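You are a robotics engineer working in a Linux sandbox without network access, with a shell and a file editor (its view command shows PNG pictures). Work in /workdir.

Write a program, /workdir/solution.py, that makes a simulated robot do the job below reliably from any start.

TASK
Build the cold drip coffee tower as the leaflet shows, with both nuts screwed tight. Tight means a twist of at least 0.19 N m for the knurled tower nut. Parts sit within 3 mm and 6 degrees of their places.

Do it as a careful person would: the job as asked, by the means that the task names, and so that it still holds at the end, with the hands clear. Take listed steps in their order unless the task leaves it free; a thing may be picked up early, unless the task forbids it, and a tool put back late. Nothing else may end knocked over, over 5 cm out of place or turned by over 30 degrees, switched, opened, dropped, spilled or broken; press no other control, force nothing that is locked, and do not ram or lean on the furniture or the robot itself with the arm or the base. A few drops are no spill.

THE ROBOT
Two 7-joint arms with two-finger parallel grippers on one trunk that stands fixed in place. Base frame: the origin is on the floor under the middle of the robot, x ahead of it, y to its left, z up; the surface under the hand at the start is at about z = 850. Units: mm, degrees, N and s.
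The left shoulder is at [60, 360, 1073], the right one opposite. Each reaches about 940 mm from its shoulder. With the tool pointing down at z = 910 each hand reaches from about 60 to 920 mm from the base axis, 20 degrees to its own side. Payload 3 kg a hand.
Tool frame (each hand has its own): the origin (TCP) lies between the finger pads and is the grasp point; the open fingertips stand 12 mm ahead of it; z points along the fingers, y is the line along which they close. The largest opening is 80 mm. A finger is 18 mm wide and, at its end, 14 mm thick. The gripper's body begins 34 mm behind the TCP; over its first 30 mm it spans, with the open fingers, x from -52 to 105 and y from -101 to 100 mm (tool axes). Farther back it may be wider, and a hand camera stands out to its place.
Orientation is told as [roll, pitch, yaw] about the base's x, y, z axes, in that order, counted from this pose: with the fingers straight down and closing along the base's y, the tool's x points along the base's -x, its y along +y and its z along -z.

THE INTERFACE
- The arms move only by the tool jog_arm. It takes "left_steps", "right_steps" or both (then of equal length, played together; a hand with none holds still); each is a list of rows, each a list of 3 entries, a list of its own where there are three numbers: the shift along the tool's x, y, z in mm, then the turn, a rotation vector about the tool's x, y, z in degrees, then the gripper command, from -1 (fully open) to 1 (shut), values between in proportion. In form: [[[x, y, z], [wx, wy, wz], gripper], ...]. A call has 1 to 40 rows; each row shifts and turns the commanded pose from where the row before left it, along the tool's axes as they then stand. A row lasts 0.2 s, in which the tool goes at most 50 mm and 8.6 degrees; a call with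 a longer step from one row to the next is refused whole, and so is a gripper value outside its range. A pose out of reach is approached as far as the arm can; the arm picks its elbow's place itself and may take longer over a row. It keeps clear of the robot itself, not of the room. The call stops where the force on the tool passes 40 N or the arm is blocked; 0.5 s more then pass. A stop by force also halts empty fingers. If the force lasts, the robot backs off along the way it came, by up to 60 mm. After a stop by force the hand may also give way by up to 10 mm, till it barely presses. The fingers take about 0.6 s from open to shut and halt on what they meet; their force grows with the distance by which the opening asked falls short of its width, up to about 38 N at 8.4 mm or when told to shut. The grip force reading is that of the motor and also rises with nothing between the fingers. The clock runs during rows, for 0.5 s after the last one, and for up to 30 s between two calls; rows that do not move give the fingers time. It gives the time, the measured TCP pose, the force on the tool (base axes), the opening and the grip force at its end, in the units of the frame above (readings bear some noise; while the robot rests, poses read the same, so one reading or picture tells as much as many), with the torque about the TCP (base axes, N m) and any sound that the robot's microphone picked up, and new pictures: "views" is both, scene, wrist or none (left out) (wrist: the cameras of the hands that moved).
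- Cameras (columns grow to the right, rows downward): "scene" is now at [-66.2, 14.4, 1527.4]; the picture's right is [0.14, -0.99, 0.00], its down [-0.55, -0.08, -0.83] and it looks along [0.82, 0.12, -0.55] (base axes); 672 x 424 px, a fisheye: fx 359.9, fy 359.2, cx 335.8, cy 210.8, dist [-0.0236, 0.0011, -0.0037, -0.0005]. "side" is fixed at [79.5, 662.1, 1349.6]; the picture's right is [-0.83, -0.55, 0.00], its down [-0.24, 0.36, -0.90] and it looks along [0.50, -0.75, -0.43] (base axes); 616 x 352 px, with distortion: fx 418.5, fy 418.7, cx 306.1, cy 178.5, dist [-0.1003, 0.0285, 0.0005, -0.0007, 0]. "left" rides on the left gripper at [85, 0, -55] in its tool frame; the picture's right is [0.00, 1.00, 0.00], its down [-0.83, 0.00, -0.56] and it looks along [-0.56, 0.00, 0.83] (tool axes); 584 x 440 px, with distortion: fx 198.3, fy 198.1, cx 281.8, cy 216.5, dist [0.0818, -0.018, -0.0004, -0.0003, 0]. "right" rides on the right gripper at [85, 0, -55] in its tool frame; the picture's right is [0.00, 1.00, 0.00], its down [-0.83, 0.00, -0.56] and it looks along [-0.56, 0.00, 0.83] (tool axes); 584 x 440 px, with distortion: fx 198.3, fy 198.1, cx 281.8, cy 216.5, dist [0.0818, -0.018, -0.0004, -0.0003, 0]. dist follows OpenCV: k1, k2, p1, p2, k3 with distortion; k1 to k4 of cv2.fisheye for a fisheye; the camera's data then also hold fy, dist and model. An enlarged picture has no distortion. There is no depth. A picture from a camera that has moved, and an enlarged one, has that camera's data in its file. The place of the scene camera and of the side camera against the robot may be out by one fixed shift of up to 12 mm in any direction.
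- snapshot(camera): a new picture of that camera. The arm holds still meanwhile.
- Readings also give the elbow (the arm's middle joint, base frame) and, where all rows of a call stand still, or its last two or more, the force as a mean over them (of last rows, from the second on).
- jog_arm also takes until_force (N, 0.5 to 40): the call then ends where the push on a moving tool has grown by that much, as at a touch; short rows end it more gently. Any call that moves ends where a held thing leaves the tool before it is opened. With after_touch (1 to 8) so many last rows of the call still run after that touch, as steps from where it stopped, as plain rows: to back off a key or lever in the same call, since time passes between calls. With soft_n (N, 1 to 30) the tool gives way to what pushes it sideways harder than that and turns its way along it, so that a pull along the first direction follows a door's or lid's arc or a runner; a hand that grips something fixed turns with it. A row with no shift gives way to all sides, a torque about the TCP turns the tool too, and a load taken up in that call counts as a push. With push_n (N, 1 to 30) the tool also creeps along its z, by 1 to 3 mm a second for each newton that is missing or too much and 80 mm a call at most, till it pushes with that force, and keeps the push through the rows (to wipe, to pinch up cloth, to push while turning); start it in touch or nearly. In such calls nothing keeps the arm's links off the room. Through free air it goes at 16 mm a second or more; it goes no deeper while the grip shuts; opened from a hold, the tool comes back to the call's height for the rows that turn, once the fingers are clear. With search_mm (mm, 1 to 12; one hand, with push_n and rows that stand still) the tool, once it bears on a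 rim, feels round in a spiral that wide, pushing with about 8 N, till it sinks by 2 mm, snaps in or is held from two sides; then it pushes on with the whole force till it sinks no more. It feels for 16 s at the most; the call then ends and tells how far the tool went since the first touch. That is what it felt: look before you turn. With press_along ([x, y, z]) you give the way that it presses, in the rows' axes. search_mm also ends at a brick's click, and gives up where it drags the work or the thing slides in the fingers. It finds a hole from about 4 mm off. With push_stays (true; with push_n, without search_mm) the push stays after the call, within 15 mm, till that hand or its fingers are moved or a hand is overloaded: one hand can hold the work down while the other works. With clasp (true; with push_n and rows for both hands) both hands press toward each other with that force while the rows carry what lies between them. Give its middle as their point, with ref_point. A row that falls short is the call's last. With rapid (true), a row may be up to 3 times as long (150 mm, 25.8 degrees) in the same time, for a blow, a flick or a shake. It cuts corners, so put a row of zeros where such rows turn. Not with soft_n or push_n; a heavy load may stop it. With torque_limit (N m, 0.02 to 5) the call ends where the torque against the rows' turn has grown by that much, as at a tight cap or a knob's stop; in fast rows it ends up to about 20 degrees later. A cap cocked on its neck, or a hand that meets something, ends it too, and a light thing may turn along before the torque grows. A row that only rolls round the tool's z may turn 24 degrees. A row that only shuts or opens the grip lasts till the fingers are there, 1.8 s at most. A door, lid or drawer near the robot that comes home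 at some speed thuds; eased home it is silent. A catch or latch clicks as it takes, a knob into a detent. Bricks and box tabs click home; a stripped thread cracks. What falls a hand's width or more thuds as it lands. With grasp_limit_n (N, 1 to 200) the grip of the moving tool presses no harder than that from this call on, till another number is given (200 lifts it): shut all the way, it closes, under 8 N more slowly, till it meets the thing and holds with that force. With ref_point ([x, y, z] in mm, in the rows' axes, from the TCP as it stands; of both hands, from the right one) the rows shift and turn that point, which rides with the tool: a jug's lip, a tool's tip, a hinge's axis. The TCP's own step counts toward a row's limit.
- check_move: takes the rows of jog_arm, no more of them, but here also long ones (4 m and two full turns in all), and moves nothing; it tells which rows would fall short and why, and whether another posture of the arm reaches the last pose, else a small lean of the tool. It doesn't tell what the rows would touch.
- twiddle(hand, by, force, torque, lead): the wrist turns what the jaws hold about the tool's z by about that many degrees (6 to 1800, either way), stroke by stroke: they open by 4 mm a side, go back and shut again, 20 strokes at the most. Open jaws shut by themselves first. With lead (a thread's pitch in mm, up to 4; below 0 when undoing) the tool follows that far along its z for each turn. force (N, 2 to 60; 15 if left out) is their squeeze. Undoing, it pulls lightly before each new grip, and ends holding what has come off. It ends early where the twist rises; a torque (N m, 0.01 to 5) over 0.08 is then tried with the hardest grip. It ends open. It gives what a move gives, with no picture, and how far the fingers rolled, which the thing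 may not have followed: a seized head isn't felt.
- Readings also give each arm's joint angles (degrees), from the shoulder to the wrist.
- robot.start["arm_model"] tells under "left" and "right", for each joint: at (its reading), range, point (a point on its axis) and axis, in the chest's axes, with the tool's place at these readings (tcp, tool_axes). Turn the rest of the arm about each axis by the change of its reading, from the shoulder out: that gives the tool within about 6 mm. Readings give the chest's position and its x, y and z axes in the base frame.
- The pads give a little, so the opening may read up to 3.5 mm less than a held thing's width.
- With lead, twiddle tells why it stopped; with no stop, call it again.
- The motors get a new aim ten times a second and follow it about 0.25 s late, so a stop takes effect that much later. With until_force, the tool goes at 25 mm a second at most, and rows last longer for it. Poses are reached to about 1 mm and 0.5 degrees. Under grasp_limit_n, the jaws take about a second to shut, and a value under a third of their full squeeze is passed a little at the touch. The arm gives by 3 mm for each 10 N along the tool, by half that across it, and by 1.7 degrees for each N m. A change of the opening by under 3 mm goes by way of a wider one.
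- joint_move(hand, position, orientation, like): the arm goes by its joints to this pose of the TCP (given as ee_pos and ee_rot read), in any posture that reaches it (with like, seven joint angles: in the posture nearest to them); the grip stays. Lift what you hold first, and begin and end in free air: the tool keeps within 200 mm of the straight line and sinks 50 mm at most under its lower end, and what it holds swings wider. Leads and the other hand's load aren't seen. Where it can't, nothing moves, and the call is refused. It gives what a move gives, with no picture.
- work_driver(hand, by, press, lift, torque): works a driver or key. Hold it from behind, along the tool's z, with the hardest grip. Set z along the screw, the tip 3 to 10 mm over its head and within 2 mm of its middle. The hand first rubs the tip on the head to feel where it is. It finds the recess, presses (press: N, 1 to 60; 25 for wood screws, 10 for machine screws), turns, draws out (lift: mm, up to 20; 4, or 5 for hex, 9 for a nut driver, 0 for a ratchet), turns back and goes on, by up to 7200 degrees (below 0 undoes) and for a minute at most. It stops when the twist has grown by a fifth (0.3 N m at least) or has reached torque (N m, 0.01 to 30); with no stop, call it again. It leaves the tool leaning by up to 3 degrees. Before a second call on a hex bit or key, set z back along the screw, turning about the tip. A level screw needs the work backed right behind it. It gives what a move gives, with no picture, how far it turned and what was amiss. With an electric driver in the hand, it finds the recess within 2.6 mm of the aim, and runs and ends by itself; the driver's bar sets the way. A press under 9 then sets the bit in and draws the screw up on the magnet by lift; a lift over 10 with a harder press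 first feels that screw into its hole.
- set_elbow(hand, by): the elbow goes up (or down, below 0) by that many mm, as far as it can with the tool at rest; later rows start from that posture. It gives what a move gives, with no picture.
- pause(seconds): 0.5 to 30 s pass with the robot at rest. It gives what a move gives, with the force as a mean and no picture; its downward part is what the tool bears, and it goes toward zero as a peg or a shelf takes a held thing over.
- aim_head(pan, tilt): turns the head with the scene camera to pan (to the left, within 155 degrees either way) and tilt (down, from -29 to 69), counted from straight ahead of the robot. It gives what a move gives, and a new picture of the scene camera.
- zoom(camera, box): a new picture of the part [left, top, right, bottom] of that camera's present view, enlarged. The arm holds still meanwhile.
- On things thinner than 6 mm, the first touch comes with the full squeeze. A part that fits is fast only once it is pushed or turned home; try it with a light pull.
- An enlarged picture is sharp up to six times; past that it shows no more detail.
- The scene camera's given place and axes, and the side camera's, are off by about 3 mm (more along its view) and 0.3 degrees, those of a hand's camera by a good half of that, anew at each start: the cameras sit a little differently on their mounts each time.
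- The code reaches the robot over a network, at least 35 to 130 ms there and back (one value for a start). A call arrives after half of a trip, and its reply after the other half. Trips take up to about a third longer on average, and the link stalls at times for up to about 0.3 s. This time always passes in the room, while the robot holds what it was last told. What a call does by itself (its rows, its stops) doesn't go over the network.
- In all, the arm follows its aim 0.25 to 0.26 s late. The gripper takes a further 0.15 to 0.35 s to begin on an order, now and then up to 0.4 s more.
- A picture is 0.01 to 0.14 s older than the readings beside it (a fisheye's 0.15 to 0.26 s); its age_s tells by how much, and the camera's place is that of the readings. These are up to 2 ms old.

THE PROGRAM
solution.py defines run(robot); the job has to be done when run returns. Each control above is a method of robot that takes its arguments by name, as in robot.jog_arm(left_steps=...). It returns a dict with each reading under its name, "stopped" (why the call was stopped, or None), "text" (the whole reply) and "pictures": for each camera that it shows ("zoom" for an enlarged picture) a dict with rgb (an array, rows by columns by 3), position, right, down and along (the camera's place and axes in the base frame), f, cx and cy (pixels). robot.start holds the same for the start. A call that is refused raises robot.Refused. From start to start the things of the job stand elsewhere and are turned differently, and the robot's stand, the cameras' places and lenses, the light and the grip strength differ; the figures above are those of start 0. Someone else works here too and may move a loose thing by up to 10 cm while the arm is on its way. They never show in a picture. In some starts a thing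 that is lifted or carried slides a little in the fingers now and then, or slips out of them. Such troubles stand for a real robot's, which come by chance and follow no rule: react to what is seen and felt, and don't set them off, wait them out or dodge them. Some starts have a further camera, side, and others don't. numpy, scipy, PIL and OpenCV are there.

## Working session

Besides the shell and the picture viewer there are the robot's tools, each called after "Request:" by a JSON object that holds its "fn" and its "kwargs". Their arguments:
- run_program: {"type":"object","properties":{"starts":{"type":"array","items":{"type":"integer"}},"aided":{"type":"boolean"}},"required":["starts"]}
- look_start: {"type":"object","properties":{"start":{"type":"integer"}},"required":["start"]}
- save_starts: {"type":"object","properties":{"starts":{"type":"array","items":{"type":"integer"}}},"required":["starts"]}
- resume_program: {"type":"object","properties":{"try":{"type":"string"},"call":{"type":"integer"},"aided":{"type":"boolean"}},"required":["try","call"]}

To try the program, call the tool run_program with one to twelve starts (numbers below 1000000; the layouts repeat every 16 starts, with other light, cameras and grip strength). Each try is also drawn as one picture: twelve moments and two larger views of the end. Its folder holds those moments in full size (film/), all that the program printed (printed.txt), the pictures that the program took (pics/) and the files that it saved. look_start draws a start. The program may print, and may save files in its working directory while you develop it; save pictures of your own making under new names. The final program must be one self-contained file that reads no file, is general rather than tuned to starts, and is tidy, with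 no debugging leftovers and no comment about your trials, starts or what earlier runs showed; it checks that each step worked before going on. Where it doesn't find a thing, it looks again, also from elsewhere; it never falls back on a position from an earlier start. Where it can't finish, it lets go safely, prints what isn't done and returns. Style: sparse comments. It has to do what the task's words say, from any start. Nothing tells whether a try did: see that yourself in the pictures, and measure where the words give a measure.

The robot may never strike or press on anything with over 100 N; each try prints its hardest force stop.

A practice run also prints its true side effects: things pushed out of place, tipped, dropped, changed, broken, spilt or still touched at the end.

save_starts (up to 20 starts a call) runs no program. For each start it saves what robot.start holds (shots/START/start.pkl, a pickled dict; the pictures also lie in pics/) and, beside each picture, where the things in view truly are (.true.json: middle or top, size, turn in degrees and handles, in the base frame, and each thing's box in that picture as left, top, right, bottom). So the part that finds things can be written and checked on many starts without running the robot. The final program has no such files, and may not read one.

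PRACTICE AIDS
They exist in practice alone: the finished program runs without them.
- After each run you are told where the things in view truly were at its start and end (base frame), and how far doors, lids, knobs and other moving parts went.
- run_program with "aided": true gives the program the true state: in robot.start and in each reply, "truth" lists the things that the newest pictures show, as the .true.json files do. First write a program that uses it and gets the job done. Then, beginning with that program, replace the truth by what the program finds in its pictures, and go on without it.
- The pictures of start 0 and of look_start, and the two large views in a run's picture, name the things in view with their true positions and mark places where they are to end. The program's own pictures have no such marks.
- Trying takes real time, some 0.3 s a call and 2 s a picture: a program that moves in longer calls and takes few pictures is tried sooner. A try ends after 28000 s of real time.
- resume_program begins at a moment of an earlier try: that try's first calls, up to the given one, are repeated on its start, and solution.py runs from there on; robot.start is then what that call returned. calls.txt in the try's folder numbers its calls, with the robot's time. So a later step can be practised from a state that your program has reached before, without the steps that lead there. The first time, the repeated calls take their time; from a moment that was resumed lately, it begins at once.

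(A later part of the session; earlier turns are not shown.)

```bash
cd /workdir; cat src/70_job.py
```

```text
# ---------------------------------------------------------------- the job

@dataclass(eq=False)
class Step:
    name: str
    support: str
    place: tuple  # in the support's frame
    depth: float
    falls: tuple = (0,)


THREAD, PITCH = 7.5, 1.25  # how far a nut runs down its rod, in all and in one turn
SEATED = 0.14  # N m that a nut stands only on its seat
TWISTS = (0.28,) * 4 + (0.25, 0.25, 0.22, 0.22) + (0.2,) * 4 + (0.19,) * 6  # N m; a weak grip slips at the first ones
SPIRAL = np.sqrt(np.arange(1, 13))[:, None] * circle(21)[np.arange(12) * 8 % 21]
STEPS = (Step('carafe', 'base', (0, 0, DECK), 8),
         Step('funnel', 'carafe', (0, 0, 65), 7),
         *(Step('column', 'base', (x, 0, DECK), ROD_TOP - DECK, (0, 15, 35)) for x in (ROD_X, -ROD_X)),
         Step('dark shelf', 'base', (0, 0, DECK + 100), ROD_TOP - DECK - 100),
         Step('grounds glass', 'dark shelf', (0, 0, 0), 10),
         Step('filter', 'grounds glass', (0, 0, 14), 58, (21, 25, 29)),  # the fingers don't fit into the glass
         Step('spreader', 'grounds glass', (0, 0, 66), 6),
         *(Step('column', 'base', (x, 0, DECK + 110), ROD_TOP - DECK - 110, (0, 10)) for x in (ROD_X, -ROD_X)),
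         Step('pale shelf', 'base', (0, 0, DECK + 210), ROD_TOP - DECK - 210),
         *(Step('nut', 'base', (x, 0, DECK + 220 + THREAD), 6.5) for x in (ROD_X, -ROD_X)),
         Step('valve', 'pale shelf', (0, 0, -14.5), 24.5),
         Step('bung', 'valve', (0, 0, 34.5), 13.5),
         Step('tank', 'bung', (0, 0, 0), 13.5),
         Step('lid', 'tank', (0, 0, 85), 7))


def differs(A, B, shape, distance, angle):
    return norm(apply(A - B, shape.middle)) > distance or norm(rotvec(inv(A) @ B)) > angle


class Job:
    def __init__(self, robot):
        self.robot, readings = robot, dict(robot.start)
        self.arms = [Arm(robot, readings, side) for side in ('left', 'right')]
        self.parts, self.built, self.terrain, self.base = [], {}, None, None
        self.detours, self.tried, self.venture = 0, [], None

    def planner(self, parked=False, daring=0, without=()):
        return Planner(self.arms, [p for p in self.parts if p not in without], self.terrain, self.tried, parked, daring)

    def arm_near(self, point):
        return self.arms[int(point[1] < 0)]

    @property
    def carrier(self):
        return next((arm for arm in self.arms if arm.load), None)

    @property
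    def loose(self):
        return [p for p in self.parts if p.seat is None and p.kind.grips]

    @property
    def needed(self):
        return [KINDS[step.name] for step in STEPS if step not in self.built]

    @property
    def tower(self):
        return Shape(*(s for p in self.parts if p.seat is not None for s in p.kind.shape.placed(p.seat)))

    def set_tower(self, T):
        for part in self.parts:
            if part.seat is not None:
                part.pose = T @ part.seat

    def screens(self, part):
        return [(p.kind.shape, p.pose) for p in self.parts if p is not part and norm((p.middle - part.middle)[:2]) < 200]

    def park(self, arm):
        if np.abs(arm.joints - arm.home_joints).max() > 10:
            self.planner().travel(arm, arm.home, arm.home_joints)

    def take_over(self, arm):
        self.park(self.arms[arm is self.arms[0]])

    # ------------------------------------------------------------ looking round

    def survey(self, arm, attempt):
        """Top views of this arm's side of the counter, from other places at each attempt."""
        self.take_over(arm)
        views, offset = [], 45 * circle(5)[2 * attempt % 5] * (attempt > 0)
        for x, y, z, pitch in ((440, 400, 1250, 0), (440, 80, 1250, 0), (640, 230, 1215, 4)):
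            planner, x, y = self.planner(), x + offset[0], (y + offset[1]) * arm.outward
            goals = np.array([shift(x - back, y, z + back / 2) @ turn(pitch * Y) @ DOWN for back in (0, 60, 140)])
            index, q = arm.chain.postures(goals, (0,))
            for i in np.flatnonzero(planner.clearance(arm, q) > 30)[:1]:
                planner.travel(arm, goals[index[i]], q[i])
                tiles = [view for near, far in ((260, 600), (590, 1100)) for side in range(-560, 560, 280)
                         if abs(side + 140 - y) < 400
                         for view in arm.look(corners((near, side - 5, COUNTER), (far, side + 285, COUNTER)))]
                views.append(top_view(tiles, COUNTER))
        return views

    def calibrate(self, arm, earlier):
        """Finds how the camera sits on the hand, from pictures of the base taken from several sides."""
        self.take_over(arm)
        planner, views = self.planner(), []
        for goal, joints in planner.vantages(arm, self.base.pose[:3, 3], 430, 6, 1):
            try:
                planner.travel(arm, goal, joints)
            except Blocked:
                continue
            views += arm.look(apply(self.base.pose, corners((-100, -65, 0), (100, 65, 60))))
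            if len(views) in (1, 5):
                views += arm.look(apply(self.base.pose, corners((-75, -20, 150), (75, 20, ROD_TOP + 10))))
        if len(views) < 4:
            raise Trouble('the base cannot be seen from enough sides')
        twist, spread = np.zeros(12), np.array([2, 2, 2, 0.2, 0.2, 0.2, 4, 4, 3, 0.05, 0.05, 2])
        for reach in (3, 2.5, 2, 1.2, 0.7, 0.4, 0.25, 0.2, 0.2):
            mount, T = nudged(arm.mount, arm.mount, twist[:6]), nudged(self.base.pose, self.base.pose, twist[6:])
            for view in views:
                view.camera = view.tool @ mount
            lines = outlines(BASE, T, views, 4)
            twist += pull(lines, [np.dstack([-o.flow(o.view.camera), o.flow(T)]) for o in lines], reach, spread, twist)
        if edge_match(BASE, T, views) < 0.45:
            raise Trouble('the base is not where it was first seen')
        for view in earlier:
            view.camera = view.tool @ mount @ inv(view.tool @ arm.mount) @ view.camera
        arm.mount, self.base.pose = mount, T
        return views

    def prepare(self, attempt):
        for arm in self.arms:
            arm.rise(max(1, 1240 - arm.tool[2, 3]))
        surveys = [self.survey(arm, attempt) for arm in self.arms]
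        for arm, views in zip(self.arms, surveys):
            arm.cast = counter_cast(views)
            for view in views:
                view.cast = arm.cast
        views = sum(surveys, [])
        found = candidates(KINDS['base'], views, ground_grid(*WORK_AREA, COUNTER), 4)
        if not found:
            raise Trouble('the base is not in sight')
        self.base = Part(KINDS['base'], max(found, key=lambda fit: fit[0])[1], np.eye(4))
        self.parts = [self.base]
        close = sum((self.calibrate(arm, earlier) for arm, earlier in zip(self.arms[::-1], surveys[::-1])), [])
        either_way = self.base.pose, self.base.pose @ turn(180 * Z)
        self.base.pose = max(either_way, key=lambda T: name_plate_shows(T, views + close))
        ground = ground_grid(*WORK_AREA, self.base.pose[2, 3])
        self.parts += identify([KINDS['holder'], *self.needed], views, [ground], self.parts, [(BASE, self.base.pose)])
        self.terrain = Terrain(views, ground, self.parts)
        self.check_fallen(self.loose)

    def look_round(self, arm, point, distance, count, *patches):
        """Pictures of each patch of spots, from several sides."""
        self.take_over(arm)
        planner, views = self.planner(), []
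        for goal, joints in planner.vantages(arm, point, distance, count, 0.3):
            with suppress(Blocked):
                planner.travel(arm, goal, joints)
                views += [view for spots in patches for view in arm.look(spots)]
        return views

    def search_near(self, arm, part):
        """Looks for a part around where it was; it is forgotten if it isn't there."""
        point = np.r_[part.middle[:2], self.terrain.level]
        self.parts = [p for p in self.parts if p is not part]
        if part.middle[2] < point[2]:
            self.search_sink()
        elif views := self.look_round(arm, point, 340, 3, point + corners((-150, -150, 0), (150, 150, 40))):
            ground = ground_grid(point - 190, point + 190, point[2])
            self.parts += identify([part.kind], views, [ground], self.parts, self.screens(part))

    def search_sink(self):
        point = self.terrain.sink - BOWL_DEPTH * Z
        patch, ground = corners((-105, -105, 0), (105, 105, 30)), ground_grid(point - 190, point + 190, point[2])
        patches = [point + 85 * spot + patch for spot in (X + Y, X - Y, Y - X, -X - Y, 0)]
        if views := self.look_round(self.arm_near(point), point, 450, 3, *patches):
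            missing = list((Counter(self.needed) - Counter(p.kind for p in self.loose)).elements())
            self.parts += identify(missing, views, [ground], self.parts, least=0.36)

    def search_tower(self, arm, step):
        """Looks for a missing part on its seat and on the rest of the tower. Gives a doubtful sighting, if any."""
        part = Part(KINDS[step.name], seat := self.seats(step)[0].pose)
        self.parts.append(part)
        foot, top = self.base.pose[:3, 3], max(ROD_TOP, part.skin[:, 2].max() - self.terrain.level)
        spots = apply(self.base.pose, corners((-100, -70, 0), (100, 70, top)))
        views = self.look_round(arm, foot + 0.6 * top * Z, 0.4 * top + 190, 4, spots)
        if self.refit_tower(arm, views) and self.inspect(step, part, views):
            return self.accept(step, part)
        self.parts.remove(part)
        floors = [ground_grid(foot - 130, foot + 130, foot[2] + height) for height in np.arange(DECK, top, 16)]
        self.parts += [p for p in identify([part.kind], views, floors, self.parts, self.screens(part))
                       if (np.abs(apply(inv(self.base.pose), p.middle)[:2]) < (95, 60)).all()]
        return None if part.pose is seat else part

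    def find_tower(self, arm):
        """Looks for the tower around where it was."""
        was, tower, point = self.base.pose, self.tower, self.base.pose[:3, 3]
        views = self.look_round(arm, point, tower.height + 240, 3, point + corners((-190, -190, 0), (190, 190, 150)))
        ground = ground_grid(point - 240, point + 240, point[2])
        rots = [turn(spin * Z) @ pose(rot=was[:3, :3]) for spin in range(-90, 90, 6)]
        seen = sightings(BASE, rots, tone_map(views, ['black', 'walnut', 'beech'], ground + DECK * Z), ground, 3)
        guesses = [was] + [T for poses in seen for T in poses[:3]]
        guesses = [seek(tower, T, views, (12, 12, 0.3, FIXED, FIXED, 7), blurs=(7, 5, 3), tries=1200)[0] for T in guesses]
        score, T = settle(tower, [was] + guesses, views, (3, 3, 0.5, 0.08, 0.08, 2))
        if score < 0.15:
            raise Trouble('the tower is not in sight')
        self.set_tower(T)

    def count(self, kind):
        return sum(p.kind is kind for p in self.loose)

    def search_all(self, attempt):
        views = sum((self.survey(arm, attempt + 1) for arm in self.arms), [])
        earlier, fixed = self.loose, [p for p in self.parts if p not in self.loose]
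        self.parts = fixed + identify(self.needed, views, [self.terrain.ground], fixed, [(self.tower, self.base.pose)])
        for part in earlier:  # the tower may hide it now
            if self.count(part.kind) < self.needed.count(part.kind) and possible(part, self.parts, 0):
                self.parts.append(part)
        self.check_fallen([p for p in self.loose if p not in earlier])

    def find(self, step, attempt):
        """Gives whether the step's part is known to be somewhere, after a search if need be."""
        kind = KINDS[step.name]
        missing = self.count(kind) < (self.needed.count(kind) if attempt < 2 else 1)
        if (missing or attempt in (5, 10)) and not self.carrier:
            self.search_all(attempt)
        if not self.count(kind):
            self.search_sink()
        if not self.count(kind):
            cocked = self.search_tower(self.arm_near(self.base.middle), step)
            self.parts += [cocked] if cocked and not self.count(kind) else []
        return self.count(kind) > 0 or step in self.built

    def check_fallen(self, parts):
        """Takes a closer look at what seems, from afar, to lie on its side or its head."""
        for part in parts:
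            if 60 < lean(part.pose) < (120 if part.kind.reversible else 181):
                self.search_near(self.arm_near(part.middle), part)

    # ------------------------------------------------------------ taking a part

    def seats(self, step):
        support = next(p for p in self.parts if p.seat is not None and p.kind.name == step.support)
        T = pose(apply(support.pose, step.place), self.base.pose[:3, :3])
        return [Target(T, step.depth, fall, support, cost=(fall - step.falls[0]) / 5) for fall in step.falls]

    def rests(self, part, shunned=()):
        """Places to put a part down, to take it again in a better way or with the other hand."""
        shape = part.kind.shape
        tilts = {53: 0, 66: 4, 131: 25} if shape is VALVE else {0: 0, 90: 25} if shape.height > 45 else {0: 0, 30: 5}
        if shape in (FUNNEL, SPREADER, LID):
            tilts[45] = 8

        def stretch(points):
            far = np.max([norm((points - arm.chain.points[1])[..., :2]) for arm in self.arms], 0)
            near = sum(np.maximum(300 - norm(points - other.middle), 0) for other in shunned)
            return (np.maximum(np.abs(far - 650) - 60, 0) / 35) ** 2 + near / 8

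        spots = self.terrain.free_spots(min(shape.radius, 35), [p for p in self.parts if p is not part], stretch, 4)
        return [Target(pose(spot), tilt=side, cost=cost + more + 24 + 15 * self.detours)
                for spot, more in spots for tilt, cost in tilts.items() for side in {tilt, -tilt}]

    def targets(self, step, part):
        if part.kind.name == step.name:
            return [*self.seats(step), *self.rests(part), Target(None, tilt=0, cost=55 + 10 * self.detours)]
        return self.rests(part, [p for p in self.loose if p.kind.name == step.name])

    def observe(self, arm, part, views):
        """Adds a close picture of the part to the views and fits it anew. Gives whether it is still there."""
        def odds(fit):
            off_floor = np.abs(apply(fit[1], shape.skin)[:, 2].min() - floors).min()
            support = np.concatenate([[0]] + [line.support(0.1) for line in outlines(shape, fit[1], views, 2, screens)])
            return support.sum() / np.sqrt(len(support)) * (1 + 0.03 * (fit[1][2, 2] - np.clip(off_floor, 1.5, 6)))

        kind, shape = part.kind, part.kind.shape
        views += arm.look_at(part.middle, shape.size + 12)
        guesses, floors, screens = [part.pose], self.terrain.floors(part), self.screens(part)
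        if lean(part.pose) > 3:
            guesses += [about(part.middle, turn(10 * part.pose[:3, :3] @ axis)) @ part.pose for axis in circle(4)]
        fits = [fit_loose(kind, guesses, views, floors, screens, 2)]
        if 180 in kind.leans and (lean(part.pose) > 60 or self.tried and len(views) > 1):
< truncated lines 278-360 >
...def refit_hold(self, arm, views):
        """Measures how the part sits between the pads, where it can only slide and swivel."""
        kind, frame, T = arm.load.kind, arm.tool @ shift(z=3), arm.tool @ arm.hold
        spin = 1 if kind.period else 0.15
        kept = polish(kind.shape, T, views, (0.5, 0.15, 0.5, 0.3, 0.7, spin), frame, (), (0.8, 0.4, 0.2, 0.1))
        spread = (4, 0.2, 4, 0.4, 7, 2 * spin)
        slid = polish(kind.shape, seek(kind.shape, T, views, spread, frame, tries=1500)[0], views, spread, frame, (),
                      (0.8, 0.4, 0.2, 0.1))
        guesses = [(1, kept), (0.83, slid)]
        if self.tried and 180 in kind.leans:  # after a fall it may have been taken by the wrong end
            guesses.append((0.7, polish(kind.shape, kept @ kind.shape.flip, views, (1, 0.2, 1, 0.4, 2, spin), frame)))
        arm.hold = inv(arm.tool) @ max(guesses, key=lambda g: g[0] * edge_match(kind.shape, g[1], views, slack=0.15))[1]

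    def hand_over(self, arm, step):
        """Passes the part to the other hand, which takes it from its top."""
        part, other = arm.load, self.arms[arm is self.arms[0]]
        self.refit_hold(arm, arm.look_at(apply(arm.tool @ arm.hold, part.kind.shape.middle), part.kind.shape.size + 12))
        self.detours += 1
        tool, joints, grip = self.planner(parked=True).meeting(arm, other, self.targets(step, part))
        self.planner().travel(arm, tool, joints)
        part.pose = arm.tool @ arm.hold
        self.planner().travel(other, part.pose @ grip.grasp @ shift(z=-STAND_OFF), grip.joints)
        try:
            other.grip(grip.opening)
            other.glide(part.pose @ grip.grasp)
            if other.take(grip):
                self.release(arm, 10)
        finally:
            idle = other if arm.load else arm
            idle.glide(idle.aim @ shift(z=-STAND_OFF))
            self.park(idle)

    def carry(self, step):
        """Brings the part over its seat, or else over a free spot. Gives the arm, that target and the tool's pose at it."""
        part, shape = self.carrier.load, self.carrier.load.kind.shape
        for _ in range(5):
            arm, planner, stood = self.carrier, self.planner(daring=5), self.base.pose
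            held, found = arm.hold, planner.best_release(arm, arm.width + 1, self.targets(step, part))
            if not found:
                raise Trouble(f'there is no way to put the {part.kind.name} down')
            target, tool, joints = found
            if target.pose is None:
                self.hand_over(arm, step)
                continue
            self.venture = arm, tool
            planner.travel(arm, shift(z=planner.entry(target)) @ tool, joints)
            self.refit_hold(arm, arm.look_at(apply(arm.tool @ arm.hold, shape.middle), shape.size + 12))
            if target.tilt is None and not self.refit_tower(arm, arm.look(self.base.skin)):
                self.find_tower(arm)
                if differs(stood, self.base.pose, BASE, 3, 3):
                    continue
                planner.travel(arm, shift(z=planner.entry(target)) @ tool, joints)
            if not differs(held, arm.hold, shape, 2.5, 4):
                return arm, target, tool
        raise Trouble(f'the {part.kind.name} does not stay put in the fingers')

    def seated_tool(self, arm, target):
        """The tool pose nearest to the present one that seats the held part."""
        now = arm.tool @ arm.hold
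        rot = align(now[:3, 2], target.pose[:3, 2]) @ now
        if period := arm.load.kind.period:
            miss = wrap(heading(target.pose[:3, 0]) - heading(rot[:3, 0]), period)
            rot = turn(miss * (abs(miss) < 12) * target.pose[:3, 2]) @ rot
        return pose(target.pose[:3, 3], rot[:3, :3]) @ inv(arm.hold)

    def line_up(self, arm, step):
        """Measures the held part against the tower from just above. Gives the tool's pose with the part seated."""
        shape = arm.load.kind.shape
        for _ in range(3):
            hover = shift(z=step.depth + 9) @ self.seated_tool(arm, self.seats(step)[0])
            if arm.tool[2, 3] > hover[2, 3] + 12:
                arm.reach(shift(z=arm.tool[2, 3] - hover[2, 3]) @ hover)
                if arm.move((hover, 40), until_force=5):
                    raise Trouble(f'something is in the way of the {step.name}')
            else:
                arm.reach(hover)
            mouth = self.seats(step)[0].pose[:3, 3] + step.depth * Z
            views = arm.look(self.base.skin) + arm.look_at(mouth + 8 * Z, shape.radius + 14)
            self.refit_hold(arm, views + (arm.look(apply(arm.tool @ arm.hold, shape.skin)) if shape.height > 40 else []))
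            if lean(arm.tool @ arm.hold) > 20:
                raise Trouble(f'the {step.name} has turned in the fingers')
            self.refit_tower(arm, views)
            goal = self.seated_tool(arm, self.seats(step)[0])
            if norm((goal - hover)[:2, 3]) < 2.5:
                break
        return goal

    def insert(self, arm, step, fall):
        """Lowers the held part onto its seat. If it meets the rim it is rubbed round on it, or else dabbed."""
        depth, bottom = step.depth, fall - 1.5 * (step.name == 'nut')
        for attempt in range(4):
            goal = centre = self.line_up(arm, step)
            arm.call('pause', arm.aim, seconds=0.5)
            free = arm.support
            entered = arm.lower(goal, depth + np.array([2, -0.5, -2, -4]), free)
            heights = arm.tool[2, 3] - goal[2, 3] + np.array([2.5] * (attempt % 2) + [-1.1, -2.5])
            for offset in (0.45 + 0.2 * (attempt // 2)) * SPIRAL:
                if entered:
                    break
                goal = pose(offset) @ centre
                entered = arm.lower(goal, heights, free)
            if entered:
                stride = 16 if step.name == 'column' else 6
                arm.lower(goal, [*np.arange(depth - 9, bottom + 3, -stride), bottom + 2, bottom], free + 2)
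            left = arm.tool[2, 3] - goal[2, 3]
            if left < fall + np.clip(depth / 18 + attempt, 2.5, depth - 2.5):
                return
            arm.glide(shift(z=max(1, depth + 6 - left)) @ arm.aim)
        raise Trouble(f'the {step.name} does not go onto its seat')

    def release(self, arm, room):
        arm.load.pose, arm.load = arm.tool @ arm.hold, None
        arm.grip(arm.width + room)

    def inspect(self, step, part, views):
        """Whether the part sits where it belongs. If it is seen to sit otherwise, that pose is kept."""
        shape, seat, screens = part.kind.shape, self.seats(step)[0].pose, self.screens(part)
        body = VALVE_BODY if shape is VALVE else shape
        seated = polish(body, seat, views, (0.7, 0.7, 0.3, 0.1, 0.1, FIXED), None, screens, (1, 0.6, 0.3, 0.2))
        loose = settle(body, [seated, shift(z=4) @ seated], views, (1.5, 1.5, 2, 4, 4, FIXED), screens)[1]
        fit, rival = (edge_match(body, T, views, screens) / part.kind.usual for T in (seated, loose))
        if rival > max(1.2 * fit, 0.7) and differs(seated, loose, body, 2.5, 5):
            part.pose = loose
            return False
        if fit < 0.6:
            return False
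        if shape is VALVE:
            spun, clarity = find_knob(seated, views, screens)
            if clarity > 0.1:
                part.pose = spun
            return clarity > 0.1 and not differs(seat, spun, shape, 3, 2.8 if len(views) > 1 else 1.6)
        part.pose = seated
        return True

    def put_down(self, arm, tool):
        above = arm.aim
        arm.move((shift(z=8) @ tool, 40), (shift(z=-5) @ tool, 1), until_force=3)
        self.release(arm, 20)
        arm.rise(above[2, 3] - arm.tool[2, 3])
        self.detours += 1

    def fit_in(self, step):
        """One go at a step."""
        if not self.carrier:
            if not self.pick(grip := self.choose_grip(step)):
                return
            grip.arm.rise(self.planner().lift(grip.part))
        part, (arm, target, tool) = self.carrier.load, self.carry(step)
        if target.tilt is not None:
            return self.put_down(arm, tool)
        above = arm.tool[2, 3]
        try:
            self.insert(arm, step, target.fall)
            self.release(arm, 10)
            arm.rise(35)
            if step.name == 'nut':  # it is checked by feel as it is screwed down
                return self.accept(step, part)
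            views = arm.look(self.base.skin) + arm.look_at(part.middle, part.kind.shape.size + 15)
        finally:
            arm.rise(max(15, above - arm.tool[2, 3]))
        self.refit_tower(arm, views)
        if self.tried or self.detours or not self.inspect(step, part, views[-1:]):
            spots = part.middle + (part.kind.shape.size + 10) * corners(-np.ones(3), np.ones(3))
            views = self.look_round(arm, part.middle, self.planner().top - part.middle[2] + 170, 3, spots)
            if not self.inspect(step, part, views):
                return
        self.accept(step, part)

    def accept(self, step, part):
        part.seat, self.built[step] = inv(self.base.pose) @ part.pose, part

    # ------------------------------------------------------------ screwing a nut down

    def stroke(self, grip, twist, sweep=STROKE):
        """Turns the nut a little with the hardest grip. Gives whether it stood that twist."""
        first, last = (grip.part.pose @ turn(side * sweep / 2 * Z) @ grip.grasp for side in (1, -1))
        grip.arm.move((first, 10))
        grip.arm.reach(first)
        grip.arm.grip(0)
        stopped = grip.arm.move((last, 10), torque_limit=twist - min(0, grip.arm.twist + 0.02))
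        grip.arm.grip(40)
        return 'torque' in str(stopped)

    def run_down(self, grip, left):
        """Turns the nut on, of which so many turns are left. Gives by how many, and the reason if it was stopped."""
        arm = grip.arm
        if lean(grip.grasp) < 179:
            return STROKE / 360, self.stroke(grip, 0.22)
        turns = left - 1.5 if left > 2 else max(left, 0) + 1.5  # the seat is only felt in a call that begins loose
        reply = arm.call('twiddle', hand=arm.side, by=360 * turns, force=15, torque=TWISTS[0], lead=PITCH)
        arm.swing(pose(arm.tool[:3, 3], (grip.part.pose @ grip.grasp)[:3, :3]), grip.joints)
        return max(abs(reply['fingers rolled']) / 360, 0.5), reply['stopped']

    def screw(self, step):
        """Runs the nut down its rod until the twist says that it is tight."""
        nut = self.built[step]
        turns = first = max(0, step.place[2] - nut.seat[2, 3]) / PITCH
        nut.pose = shift(z=-PITCH * turns) @ self.seats(step)[0].pose
        grip = self.planner(parked=True).turning_grip(nut)
        arm, twists, seated = grip.arm, list(TWISTS), False
        self.take_over(arm)
        self.venture = arm, nut.pose @ grip.grasp
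        self.planner().travel(arm, shift(z=32) @ nut.pose @ grip.grasp, grip.joints)
        arm.grip(40)
        try:
            while twists and turns < 3 * THREAD / PITCH:
                nut.seat = shift(z=-min(THREAD, PITCH * turns)) @ pose(step.place)
                self.set_tower(self.base.pose)
                self.refit_tower(arm, arm.look(self.base.skin))
                arm.glide(pose(apply(nut.pose, grip.grasp[:3, 3]), arm.aim[:3, :3]))
                if turns == first and not arm.feels(grip.width):
                    arm.lost, nut.seat = self.built.pop(step), None
                    raise Trouble('the nut is not on its rod')
                if not seated and turns >= THREAD / PITCH:
                    seated = self.stroke(grip, SEATED)
                sweep = STROKE - 15 * (len(twists) % 4)  # so that the pads meet the knurl differently each time
                if seated and self.stroke(grip, twists.pop(0), sweep):
                    return
                if not seated:
                    more, seated = self.run_down(grip, THREAD / PITCH - turns)
                    turns += more
                    if 'rose to the torque' in str(seated):
                        return
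            if not seated:
                raise Trouble('the nut does not run down its rod')
            print('The fingers slip on a seated nut before the full twist is felt: it may not be tight.')
        finally:
            arm.grip(40)
            arm.rise(45)

    # ------------------------------------------------------------ the whole

    def recover(self, step):
        """Looks for a part that has slipped out of the fingers."""
        for arm in self.arms:
            if part := arm.lost:
                arm.lost, count = None, len(self.parts)
                by_tower = norm((part.middle - self.base.middle)[:2]) < 170 and part.kind.name == step.name
                arm.grip(min(part.kind.grips[0][0], 30))
                if by_tower:
                    arm.rise(max(15, self.planner().top + 60 - arm.tool[2, 3]))
                    self.parts.remove(part)
                    self.search_tower(arm, step)
                if not by_tower or len(self.parts) < count:
                    self.search_near(arm, part)

    def work_on(self, step):
        self.detours, self.tried, in_vain = 0, [], 0
        for attempt in range(16):
            self.venture = None
            try:
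                self.recover(step)
                if step not in self.built and not self.find(step, attempt):
                    if (in_vain := in_vain + 1) == 5:
                        break
                elif step not in self.built:
                    self.fit_in(step)
                if step in self.built:
                    return self.screw(step) if step.name == 'nut' else None
            except Trouble as trouble:
                print(f'{trouble}; trying again')
                self.tried += [self.venture] if self.venture else []
        raise Trouble(f'the {step.name} could not be built in')

    def build(self):
        for attempt in range(4):
            try:
                self.prepare(attempt)
                break
            except Trouble as trouble:
                print(f'{trouble}; looking again')
        else:
            raise Trouble('the base could not be found')
        for step in STEPS[len(self.built):]:
            self.work_on(step)

    def let_go(self):
        for arm in self.arms:
            with suppress(Trouble):
                planner = self.planner()
                if arm.load and (found := planner.best_release(arm, arm.width + 1, self.rests(arm.load))):
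                    target, tool, joints = found
                    planner.travel(arm, shift(z=planner.entry(target)) @ tool, joints)
                    self.put_down(arm, tool)
                self.park(arm)


def run(robot):
    job = Job(robot)
    try:
        job.build()
    except (Trouble, robot.Refused) as trouble:
        print(f'Stopped: {trouble}. Not built in:', ', '.join(step.name for step in STEPS if step not in job.built))
    job.let_go()
```

```bash
cd /workdir; ls runs/040_start523 | head -30; cat dev/lg; grep -n "twiddle" runs/040_start523/calls.txt | cut -c1-200; cat runs/040_start523/printed.txt | tail -30
```

```text
calls.txt
episodes.pkl
film
film.png
log.txt
pics
printed.txt
solution.py
start.pkl
views0000.pkl
views0120.pkl
views0240.pkl
#!/bin/bash
# lg RUN [from_call to_call] : with range shows moves as well
f=$(ls -d /workdir/runs/$1 /workdir/runs/$1_* 2>/dev/null| head -1)/log.txt
if [ -n "$2" ]; then awk -v a=$2 -v b=$3 '$1>=a && $1<=b' $f | grep -v -E " view |> refit|> observe"; else grep -E "> fit_in|< (choose|observe|refit|inspect|search)|!|REFUSED|TEXT|Error" $f; fi | sed -E 's/ +/ /g; s/\[ /[/g; s/ \]/]/g; s/,//g; s/until_force/uf/; s/ [0-9.]+s (None )?/ /; s/TRUE-EST/TE/' | cut -c1-${W:-175}
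563:563 766.6 s twiddle
567:567 776.2 s twiddle
740:740 1104.1 s twiddle
744:744 1113.9 s twiddle
The fingers slip on a seated nut before the full twist is felt: it may not be tight.
The fingers slip on a seated nut before the full twist is felt: it may not be tight.
the lid slipped out of the fingers; trying again
built 17 calls 1025 t 1515 pics 262 cpu 106 real 2529 mem ['501', '236']
```

```bash
cd /workdir; cat src/50_arm.py
```

```text
# ---------------------------------------------------------------- one arm

class Arm:
    def __init__(self, robot, readings, side):
        self.robot, self.readings, self.side = robot, readings, side
        self.chain, self.lens = Chain(robot.start, side), robot.start['pictures'][side]
        self.outward = -self.chain.inward
        self.mount, self.cast = CAMERA_MOUNT, (0, 0)
        self.opening, self.aim = 80, self.tool
        self.load = self.hold = None  # the part in the hand, and its pose in the tool frame
        self.lost = None
        self.home = shift(360, 480 * self.outward, 1290) @ DOWN
        self.home_joints = self.chain.postures(self.home[None], (0,))[1][0]

    @property
    def tool(self):
        angles = self.readings[self.side + '_ee_rot']
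        return pose(self.readings[self.side + '_ee_pos'], Rotation.from_euler('xyz', angles, True).as_matrix()) @ DOWN

    @property
    def joints(self):
        return np.array(self.readings[self.side + '_joint angles'])

    @property
    def width(self):
        return self.readings[self.side + '_width']

    @property
    def support(self):
        """The upward force on the tool."""
        return self.readings[self.side + '_ft_force'][2]

    @property
    def twist(self):
        """The torque on the tool about the vertical."""
        return self.readings[self.side + '_ft_torque'][2]

    def call(self, control, aim=None, **arguments):
        reply = getattr(self.robot, control)(**arguments)
        self.readings.update(reply)
        self.aim = self.tool if aim is None or reply['stopped'] or norm((aim - self.tool)[:3, 3]) > 4 else aim
        if self.load and self.opening == 0 and (self.width < 4 or 'left the tool' in str(reply['stopped'])):
            self.load.pose = self.tool @ self.hold
            self.lost, self.load = self.load, None
            raise Trouble(f'the {self.lost.kind.name} slipped out of the fingers')
        return reply

    def move(self, *legs, **options):
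        """Goes straight to each (pose, mm per row) in turn. Gives the reason if it was stopped."""
        poses = [self.aim]
        for goal, stride in legs:
            start = poses[-1]
            count = 1 + int(max(norm(goal[:3, 3] - start[:3, 3]) / stride, norm(rotvec(inv(start) @ goal)) / 6))
            poses += [blend(start, goal, (i + 1) / count) for i in range(count)]
        steps = [inv(a) @ b for a, b in itertools.pairwise(poses)]
        rows = [[step[:3, 3].round(4).tolist(), rotvec(step).round(4).tolist(), 1 - self.opening / 40] for step in steps]
        for i in range(0, len(rows), 40):
            reply = self.call('jog_arm', poses[:i + 41][-1], **{self.side + '_steps': rows[i:i + 40]}, **options)
            if reply['stopped']:
                break
        return reply['stopped']

    def reach(self, goal):
        """A short move that ends more exactly than rows do."""
        now = self.joints[None]
        self.swing(goal, self.chain.solve(now, self.chain.forward(now)[0] @ inv(self.tool) @ goal)[0][0], 0)

    def glide(self, goal):
        """Keeps to the straight line more closely than rows do."""
        start, count = self.aim, 1 + int(norm((goal - self.aim)[:3, 3]) / 18)
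        for i in range(count):
            self.reach(blend(start, goal, (i + 1) / count))

    def lower(self, goal, heights, free):
        """Steps down to these heights over the goal. Gives whether nothing came in the way."""
        for height in heights:
            self.reach(shift(z=height) @ goal)
            if self.support - free + 3 * (self.tool[2, 3] - goal[2, 3] - height) > 5 and self.support - free > 1.5:
                return False
        return True

    def rise(self, height):
        self.move((shift(z=min(height, 12)) @ self.aim, 6), (shift(z=height) @ self.aim, 22))

    def wipe(self, way):
        """Presses lightly on what is under the fingertips, draws it along and lifts off."""
        start, end = self.aim, pose(way) @ self.aim
        self.move(*[(start, 1)] * 6, (end, 3), *[(end, 1)] * 3, push_n=4, press_along=(-start[2, :3]).tolist())
        self.rise(start[2, 3] + 50 - self.tool[2, 3])

    def grip(self, opening):
        self.opening = float(np.clip(opening, 0, 80))
        self.move((self.aim, 1))

    def take(self, grip):
        """Shuts the fingers, which centres the part between them. Gives whether it is there."""
        self.grip(0)
        if not -4 < self.width - grip.width < 2:
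            self.grip(grip.opening)
            return False
        hold = inv(self.tool) @ grip.part.pose
        pinch, axis = apply(hold, apply(grip.grasp, 3 * Z)), hold[:3, 2]
        self.load, self.hold = grip.part, shift(y=-pinch[1]) @ about(pinch, align(axis, axis * (1, 0, 1))) @ hold
        return True

    def feels(self, width):
        """Whether something of that width is between the fingers."""
        opening = self.opening
        self.grip(0)
        found = abs(self.width - width) < 3
        self.grip(opening)
        return found

    def swing(self, goal, joints, splits=2):
        angles = Rotation.from_matrix((goal @ DOWN)[:3, :3]).as_euler('xyz', True)
        try:
            stopped = self.call('joint_move', goal, hand=self.side, position=goal[:3, 3].tolist(),
                                orientation=angles.tolist(), like=joints.tolist())['stopped']
        except self.robot.Refused as refusal:
            if not splits:
                raise Blocked(f'the {self.side} arm cannot go there: {refusal}') from None
            halfway = (self.joints + joints) / 2
            self.swing(self.chain.forward(halfway[None])[0][0], halfway, splits - 1)
            return self.swing(goal, joints, splits - 1)
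        if stopped:
            raise Trouble(f'the {self.side} arm was stopped: {stopped}')

    def look(self, points):
        """A list with an enlarged picture of the points; empty if they are out of view."""
        lens, camera = self.lens, self.tool @ self.mount
        ahead = apply(inv(camera), points)
        xy = ahead[:, :2] / np.maximum(ahead[:, 2:], 1)
        xy /= np.maximum(1, norm(xy)[:, None] / 1.7)
        r2 = norm(xy)[:, None] ** 2
        uv = xy * (1 + lens['dist'][0] * r2 + lens['dist'][1] * r2 ** 2) * lens['f'] + (lens['cx'], lens['cy'])
        size = np.array(lens['rgb'].shape[1::-1])
        low, high = np.clip([uv.min(0), uv.max(0)], 0, size)
        if (high - low).min() < 10:
            return []
        pad = np.maximum(size / 6 - (high - low), 0) / 2
        box = np.clip([low - pad, high + pad], 0, size).ravel()
        picture = self.robot.zoom(camera=self.side, box=box.tolist())['pictures']['zoom']
        centre = picture['cx'], picture['cy']
        return [View(picture['rgb'], camera, picture['f'], centre, self.tool, self.width, self.cast)]

    def look_at(self, point, radius):
        return self.look(point + radius * np.vstack([circle(8), Z, -Z, circle(8)[:, [0, 2, 1]], circle(8)[:, [2, 0, 1]]]))
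```

```bash
cd /workdir; W=330 dev/lg 040_start523 556 610
```

```text
 556 696.5 . joint l 0 [715.1 21.2 1149.5] [-0.1 0.3 -49.3] F [1.4 0.0 -0.2] T [-0.02 -0.01 -0.01] w 39.9 
 557 697.4 . jog_a l 1 [715.0 21.6 1149.7] [-0.2 0.2 -49.3] F [0.4 -0.7 -0.4] T [0.0 0.0 0.01] w 39.9 
 558 697.4 < refit_tower True d[0.32 0.02 0.1] r[-0.06 -0.04 -0.11] [653.1 26.2 849.2] lean 0.1 yaw -4.6
 559 698.6 . joint l 0 [715.7 21.5 1133.6] [-0.2 0.3 -49.3] F [0.1 -0.1 0.5] T [0.02 0.0 -0.01] w 39.9 
 560 699.6 . joint l 0 [715.8 21.4 1117.8] [-0.2 0.2 -49.3] F [-0.5 0.1 -0.6] T [0.0 0.02 -0.01] w 39.9 
 561 700.8 . jog_a l 1 [715.5 21.1 1117.7] [-0.2 0.2 -49.3] F [-0.7 -1.2 0.5] T [-0.02 0.02 -0.02] w 25.3 
 562 702.2 . jog_a l 1 [715.5 21.2 1117.8] [-0.2 0.2 -49.3] F [0.6 -1.3 -0.3] T [0.02 -0.01 -0.02] w 40.0 
 563 766.6 . twidd l 0 {'by': 1620.0} [715.2 20.7 1113.5] [-0.5 -0.5 129.2] F [0.6 -0.4 -0.9] T [0.03 -0.02 -0.02] w 40.7 
 563 766.6 TEXT [('stopped' None) ('t' 766.6) ('fingers rolled' 1080.0) ('strokes' 7)] t: 766.6 | left_ee_pos: [715.2 20.7 1113.5] | left_ee_rot: [-0.5 -0.5 129.2] | left_ft_force: [0.6 -0.4 -0.9] | left_mean force: [0.16 -0.11 0.07] | left_ft_torque: [0.03 -0.02 -0.02] | left_width: 40.7 | left_grasp_force: 0.0 | left_joint ang
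 564 771.5 . joint l 0 [714.6 21.3 1114.0] [-0.2 0.4 -49.6] F [-1.8 3.4 0.3] T [0.05 0.0 -0.07] w 40.7 
 565 771.5 < refit_tower False d[0. 0. 0.] r[-0. -0. -0.] [653.1 26.2 849.2] lean 0.1 yaw -4.6
 566 772.6 . joint l 0 [715.0 21.5 1114.4] [-0.2 0.3 -49.5] F [-2.2 3.3 0.9] T [0.04 0.05 -0.08] w 40.7 
 567 776.2 . twidd l 0 {'by': 540.0} [711.9 29.7 1113.3] [-0.1 0.1 -49.4] F [-0.8 4.4 -1.5] T [0.03 0.0 0.02] w 0.0 the jaws are shut and hold nothing 
 567 776.2 TEXT [('stopped' 'the jaws are shut and hold nothing') ('t' 776.2) ('fingers rolled' 0.0) ('strokes' 0)] t: 776.2 | left_ee_pos: [711.9 29.7 1113.3] | left_ee_rot: [-0.1 0.1 -49.4] | left_ft_force: [-0.8 4.4 -1.5] | left_mean force: [-0.41 3.31 -0.22] | left_ft_torque: [0.03 0.0 0.02] | left_width: 0.0 | left_grasp_fo
 568 777.1 . joint l 0 [712.4 31.3 1113.2] [-0.2 0.1 -49.4] F [-0.1 3.3 -0.2] T [0.04 -0.01 -0.01] w 0.0 
 569 777.1 < refit_tower False d[0. 0. 0.] r[-0. -0. -0.] [653.1 26.2 849.2] lean 0.1 yaw -4.6
 570 778.3 . joint l 0 [714.9 23.6 1114.5] [-0.1 0.1 -49.4] F [-2.3 5.1 0.9] T [0.01 0.0 0.02] w 0.0 
 571 781.0 . jog_a l 6 [715.3 20.8 1113.8] [-0.2 0.0 -14.4] F [-0.2 -1.0 -1.2] T [0.04 -0.01 -0.01] w 40.2 
 572 781.9 . joint l 0 [715.5 21.5 1113.4] [-0.2 0.0 -14.5] F [0.4 0.2 -0.3] T [-0.02 -0.02 0.01] w 40.2 
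 573 783.1 . jog_a l 1 [713.7 20.6 1113.7] [-0.2 0.1 -14.6] F [-5.8 0.6 -0.1] T [-0.05 0.02 -0.02] w 0.3 
 574 786.1 . jog_a l 12 {'torque_limit': 0.28} [715.5 23.4 1115.0] [0.2 -0.1 -84.4] F [-2.5 4.2 3.9] T [0.01 -0.01 0.06] w 0.3 
 575 788.5 . jog_a l 1 [716.4 26.7 1114.6] [0.1 0.0 -84.0] F [-1.7 3.3 0.8] T [0.02 -0.04 0.11] w 40.1 
 576 788.5 < refit_tower False d[0. 0. 0.] r[-0. -0. -0.] [653.1 26.2 849.2] lean 0.1 yaw -4.6
 577 789.6 . joint l 0 [716.0 23.7 1114.1] [0.2 0.1 -83.8] F [0.2 4.4 1.6] T [0.01 -0.01 0.1] w 40.1 
 578 792.8 . jog_a l 13 [715.0 21.3 1113.4] [-0.2 -0.2 -6.9] F [-0.5 -0.1 -0.4] T [-0.01 -0.01 0.03] w 40.1 
 579 793.6 . joint l 0 [715.1 21.6 1113.1] [-0.2 -0.1 -6.9] F [0.1 -0.7 0.0] T [-0.01 -0.04 -0.02] w 40.1 
 580 795.1 . jog_a l 1 [715.1 21.6 1113.1] [-0.2 -0.1 -6.9] F [0.1 -0.4 0.9] T [0.0 0.02 -0.04] w 0.0 
 581 798.8 . jog_a l 15 {'torque_limit': 0.30000000000000004} [715.1 21.5 1113.4] [0.0 0.1 -92.2] F [-0.8 -0.3 0.2] T [-0.03 -0.04 -0.02] w 0.0 
 582 800.2 . jog_a l 1 [715.2 21.5 1113.6] [0.0 0.1 -92.2] F [-0.3 -0.2 0.2] T [0.02 -0.03 -0.02] w 40.0 
 583 800.2 < refit_tower False d[0. 0. 0.] r[-0. -0. -0.] [653.1 26.2 849.2] lean 0.1 yaw -4.6
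 584 801.4 . joint l 0 [715.2 21.5 1113.3] [0.0 0.1 -92.2] F [-0.3 -0.5 0.5] T [-0.02 -0.02 0.02] w 40.0 
 585 805.2 . jog_a l 16 [715.4 21.8 1113.5] [-0.1 -0.1 0.4] F [0.6 0.7 -0.6] T [0.01 -0.01 0.05] w 40.0 
 586 806.0 . joint l 0 [715.3 22.0 1113.7] [-0.1 -0.1 0.2] F [0.3 -0.7 -0.5] T [0.02 0.0 -0.03] w 40.0 
 587 807.3 . jog_a l 1 [715.3 22.0 1113.7] [-0.1 -0.1 0.2] F [-0.6 0.7 -0.2] T [0.01 0.03 -0.01] w 0.0 
 588 811.3 . jog_a l 17 {'torque_limit': 0.28} [715.1 21.8 1113.3] [-0.1 0.1 -99.7] F [-0.4 -0.4 -0.1] T [-0.02 0.04 -0.03] w 0.0 
 589 812.5 . jog_a l 1 [715.0 21.8 1113.4] [-0.1 0.1 -99.5] F [-1.8 1.1 0.4] T [-0.01 -0.04 0.0] w 39.6 
 590 812.5 < refit_tower False d[0. 0. 0.] r[-0. -0. -0.] [653.1 26.2 849.2] lean 0.1 yaw -4.6
 591 813.6 . joint l 0 [715.0 21.8 1113.4] [-0.1 0.1 -99.5] F [-0.7 1.5 0.9] T [-0.02 0.02 0.04] w 39.6 
 592 816.8 . jog_a l 13 [715.0 20.9 1113.3] [-0.1 -0.1 -22.0] F [0.7 0.0 -0.3] T [0.0 0.03 0.01] w 40.0 
 593 817.7 . joint l 0 [715.1 21.0 1113.1] [-0.1 0.0 -22.2] F [-0.4 0.1 0.5] T [0.0 -0.01 0.02] w 40.0 
 594 819.1 . jog_a l 1 [715.1 21.0 1113.1] [-0.1 0.0 -22.2] F [-0.1 1.0 0.4] T [0.02 0.03 0.02] w 0.0 
 595 821.8 . jog_a l 10 {'torque_limit': 0.28} [715.4 20.9 1113.7] [0.0 0.1 -77.4] F [-0.3 -0.9 0.0] T [-0.01 -0.01 0.01] w 0.0 
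 596 823.0 . jog_a l 1 [715.3 21.1 1113.6] [0.0 0.1 -77.3] F [0.0 -0.5 -0.8] T [-0.02 0.03 0.02] w 40.1 
 597 823.0 < refit_tower False d[0. 0. 0.] r[-0. -0. -0.] [653.1 26.2 849.2] lean 0.1 yaw -4.6
 598 824.0 . joint l 0 [715.3 21.1 1113.6] [0.0 0.1 -77.3] F [-0.8 0.2 -0.2] T [0.02 0.0 -0.03] w 40.1 
 599 826.9 . jog_a l 11 [715.5 21.3 1113.1] [-0.2 0.0 -14.6] F [-0.4 0.3 0.1] T [0.06 -0.01 0.02] w 40.1 
 600 827.7 . joint l 0 [715.5 21.6 1113.3] [-0.2 0.0 -14.8] F [0.3 -1.1 -0.1] T [0.05 0.03 -0.01] w 40.1 
 601 828.9 . jog_a l 1 [715.5 21.7 1113.3] [-0.2 0.0 -14.8] F [-0.9 0.0 -0.2] T [-0.01 -0.01 -0.01] w 0.0 
 602 832.0 . jog_a l 12 {'torque_limit': 0.25} [715.3 21.5 1113.6] [-0.1 0.1 -84.6] F [-0.5 -0.6 -0.3] T [0.03 -0.02 0.01] w 0.0 
 603 833.2 . jog_a l 1 [715.4 21.6 1113.5] [-0.1 0.1 -84.5] F [-0.7 0.6 0.5] T [0.02 -0.02 0.01] w 40.1 
 604 833.2 < refit_tower False d[0. 0. 0.] r[-0. -0. -0.] [653.1 26.2 849.2] lean 0.1 yaw -4.6
 605 834.3 . joint l 0 [715.4 21.6 1113.5] [-0.1 0.1 -84.5] F [-0.2 0.2 0.1] T [0.0 0.0 -0.01] w 40.1 
 606 837.5 . jog_a l 13 [715.1 20.8 1113.4] [-0.2 0.0 -6.9] F [-0.5 1.3 -0.6] T [0.02 0.01 0.0] w 40.1 
 607 838.4 . joint l 0 [715.4 21.3 1113.4] [-0.2 0.0 -7.0] F [-0.6 0.1 0.4] T [-0.01 0.02 0.01] w 40.1 
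 608 839.6 . jog_a l 1 [715.3 21.3 1113.3] [-0.2 0.0 -7.0] F [-0.1 0.3 0.1] T [-0.01 -0.04 0.0] w 0.0 
 609 843.2 . jog_a l 15 {'torque_limit': 0.25} [715.2 21.0 1113.6] [-0.2 0.1 -92.1] F [1.5 -0.1 0.0] T [0.04 0.01 0.03] w 0.0 
 610 844.6 . jog_a l 1 [715.1 20.9 1113.6] [-0.2 0.1 -92.0] F [0.8 1.3 0.6] T [0.03 -0.04 -0.01] w 39.9 
```

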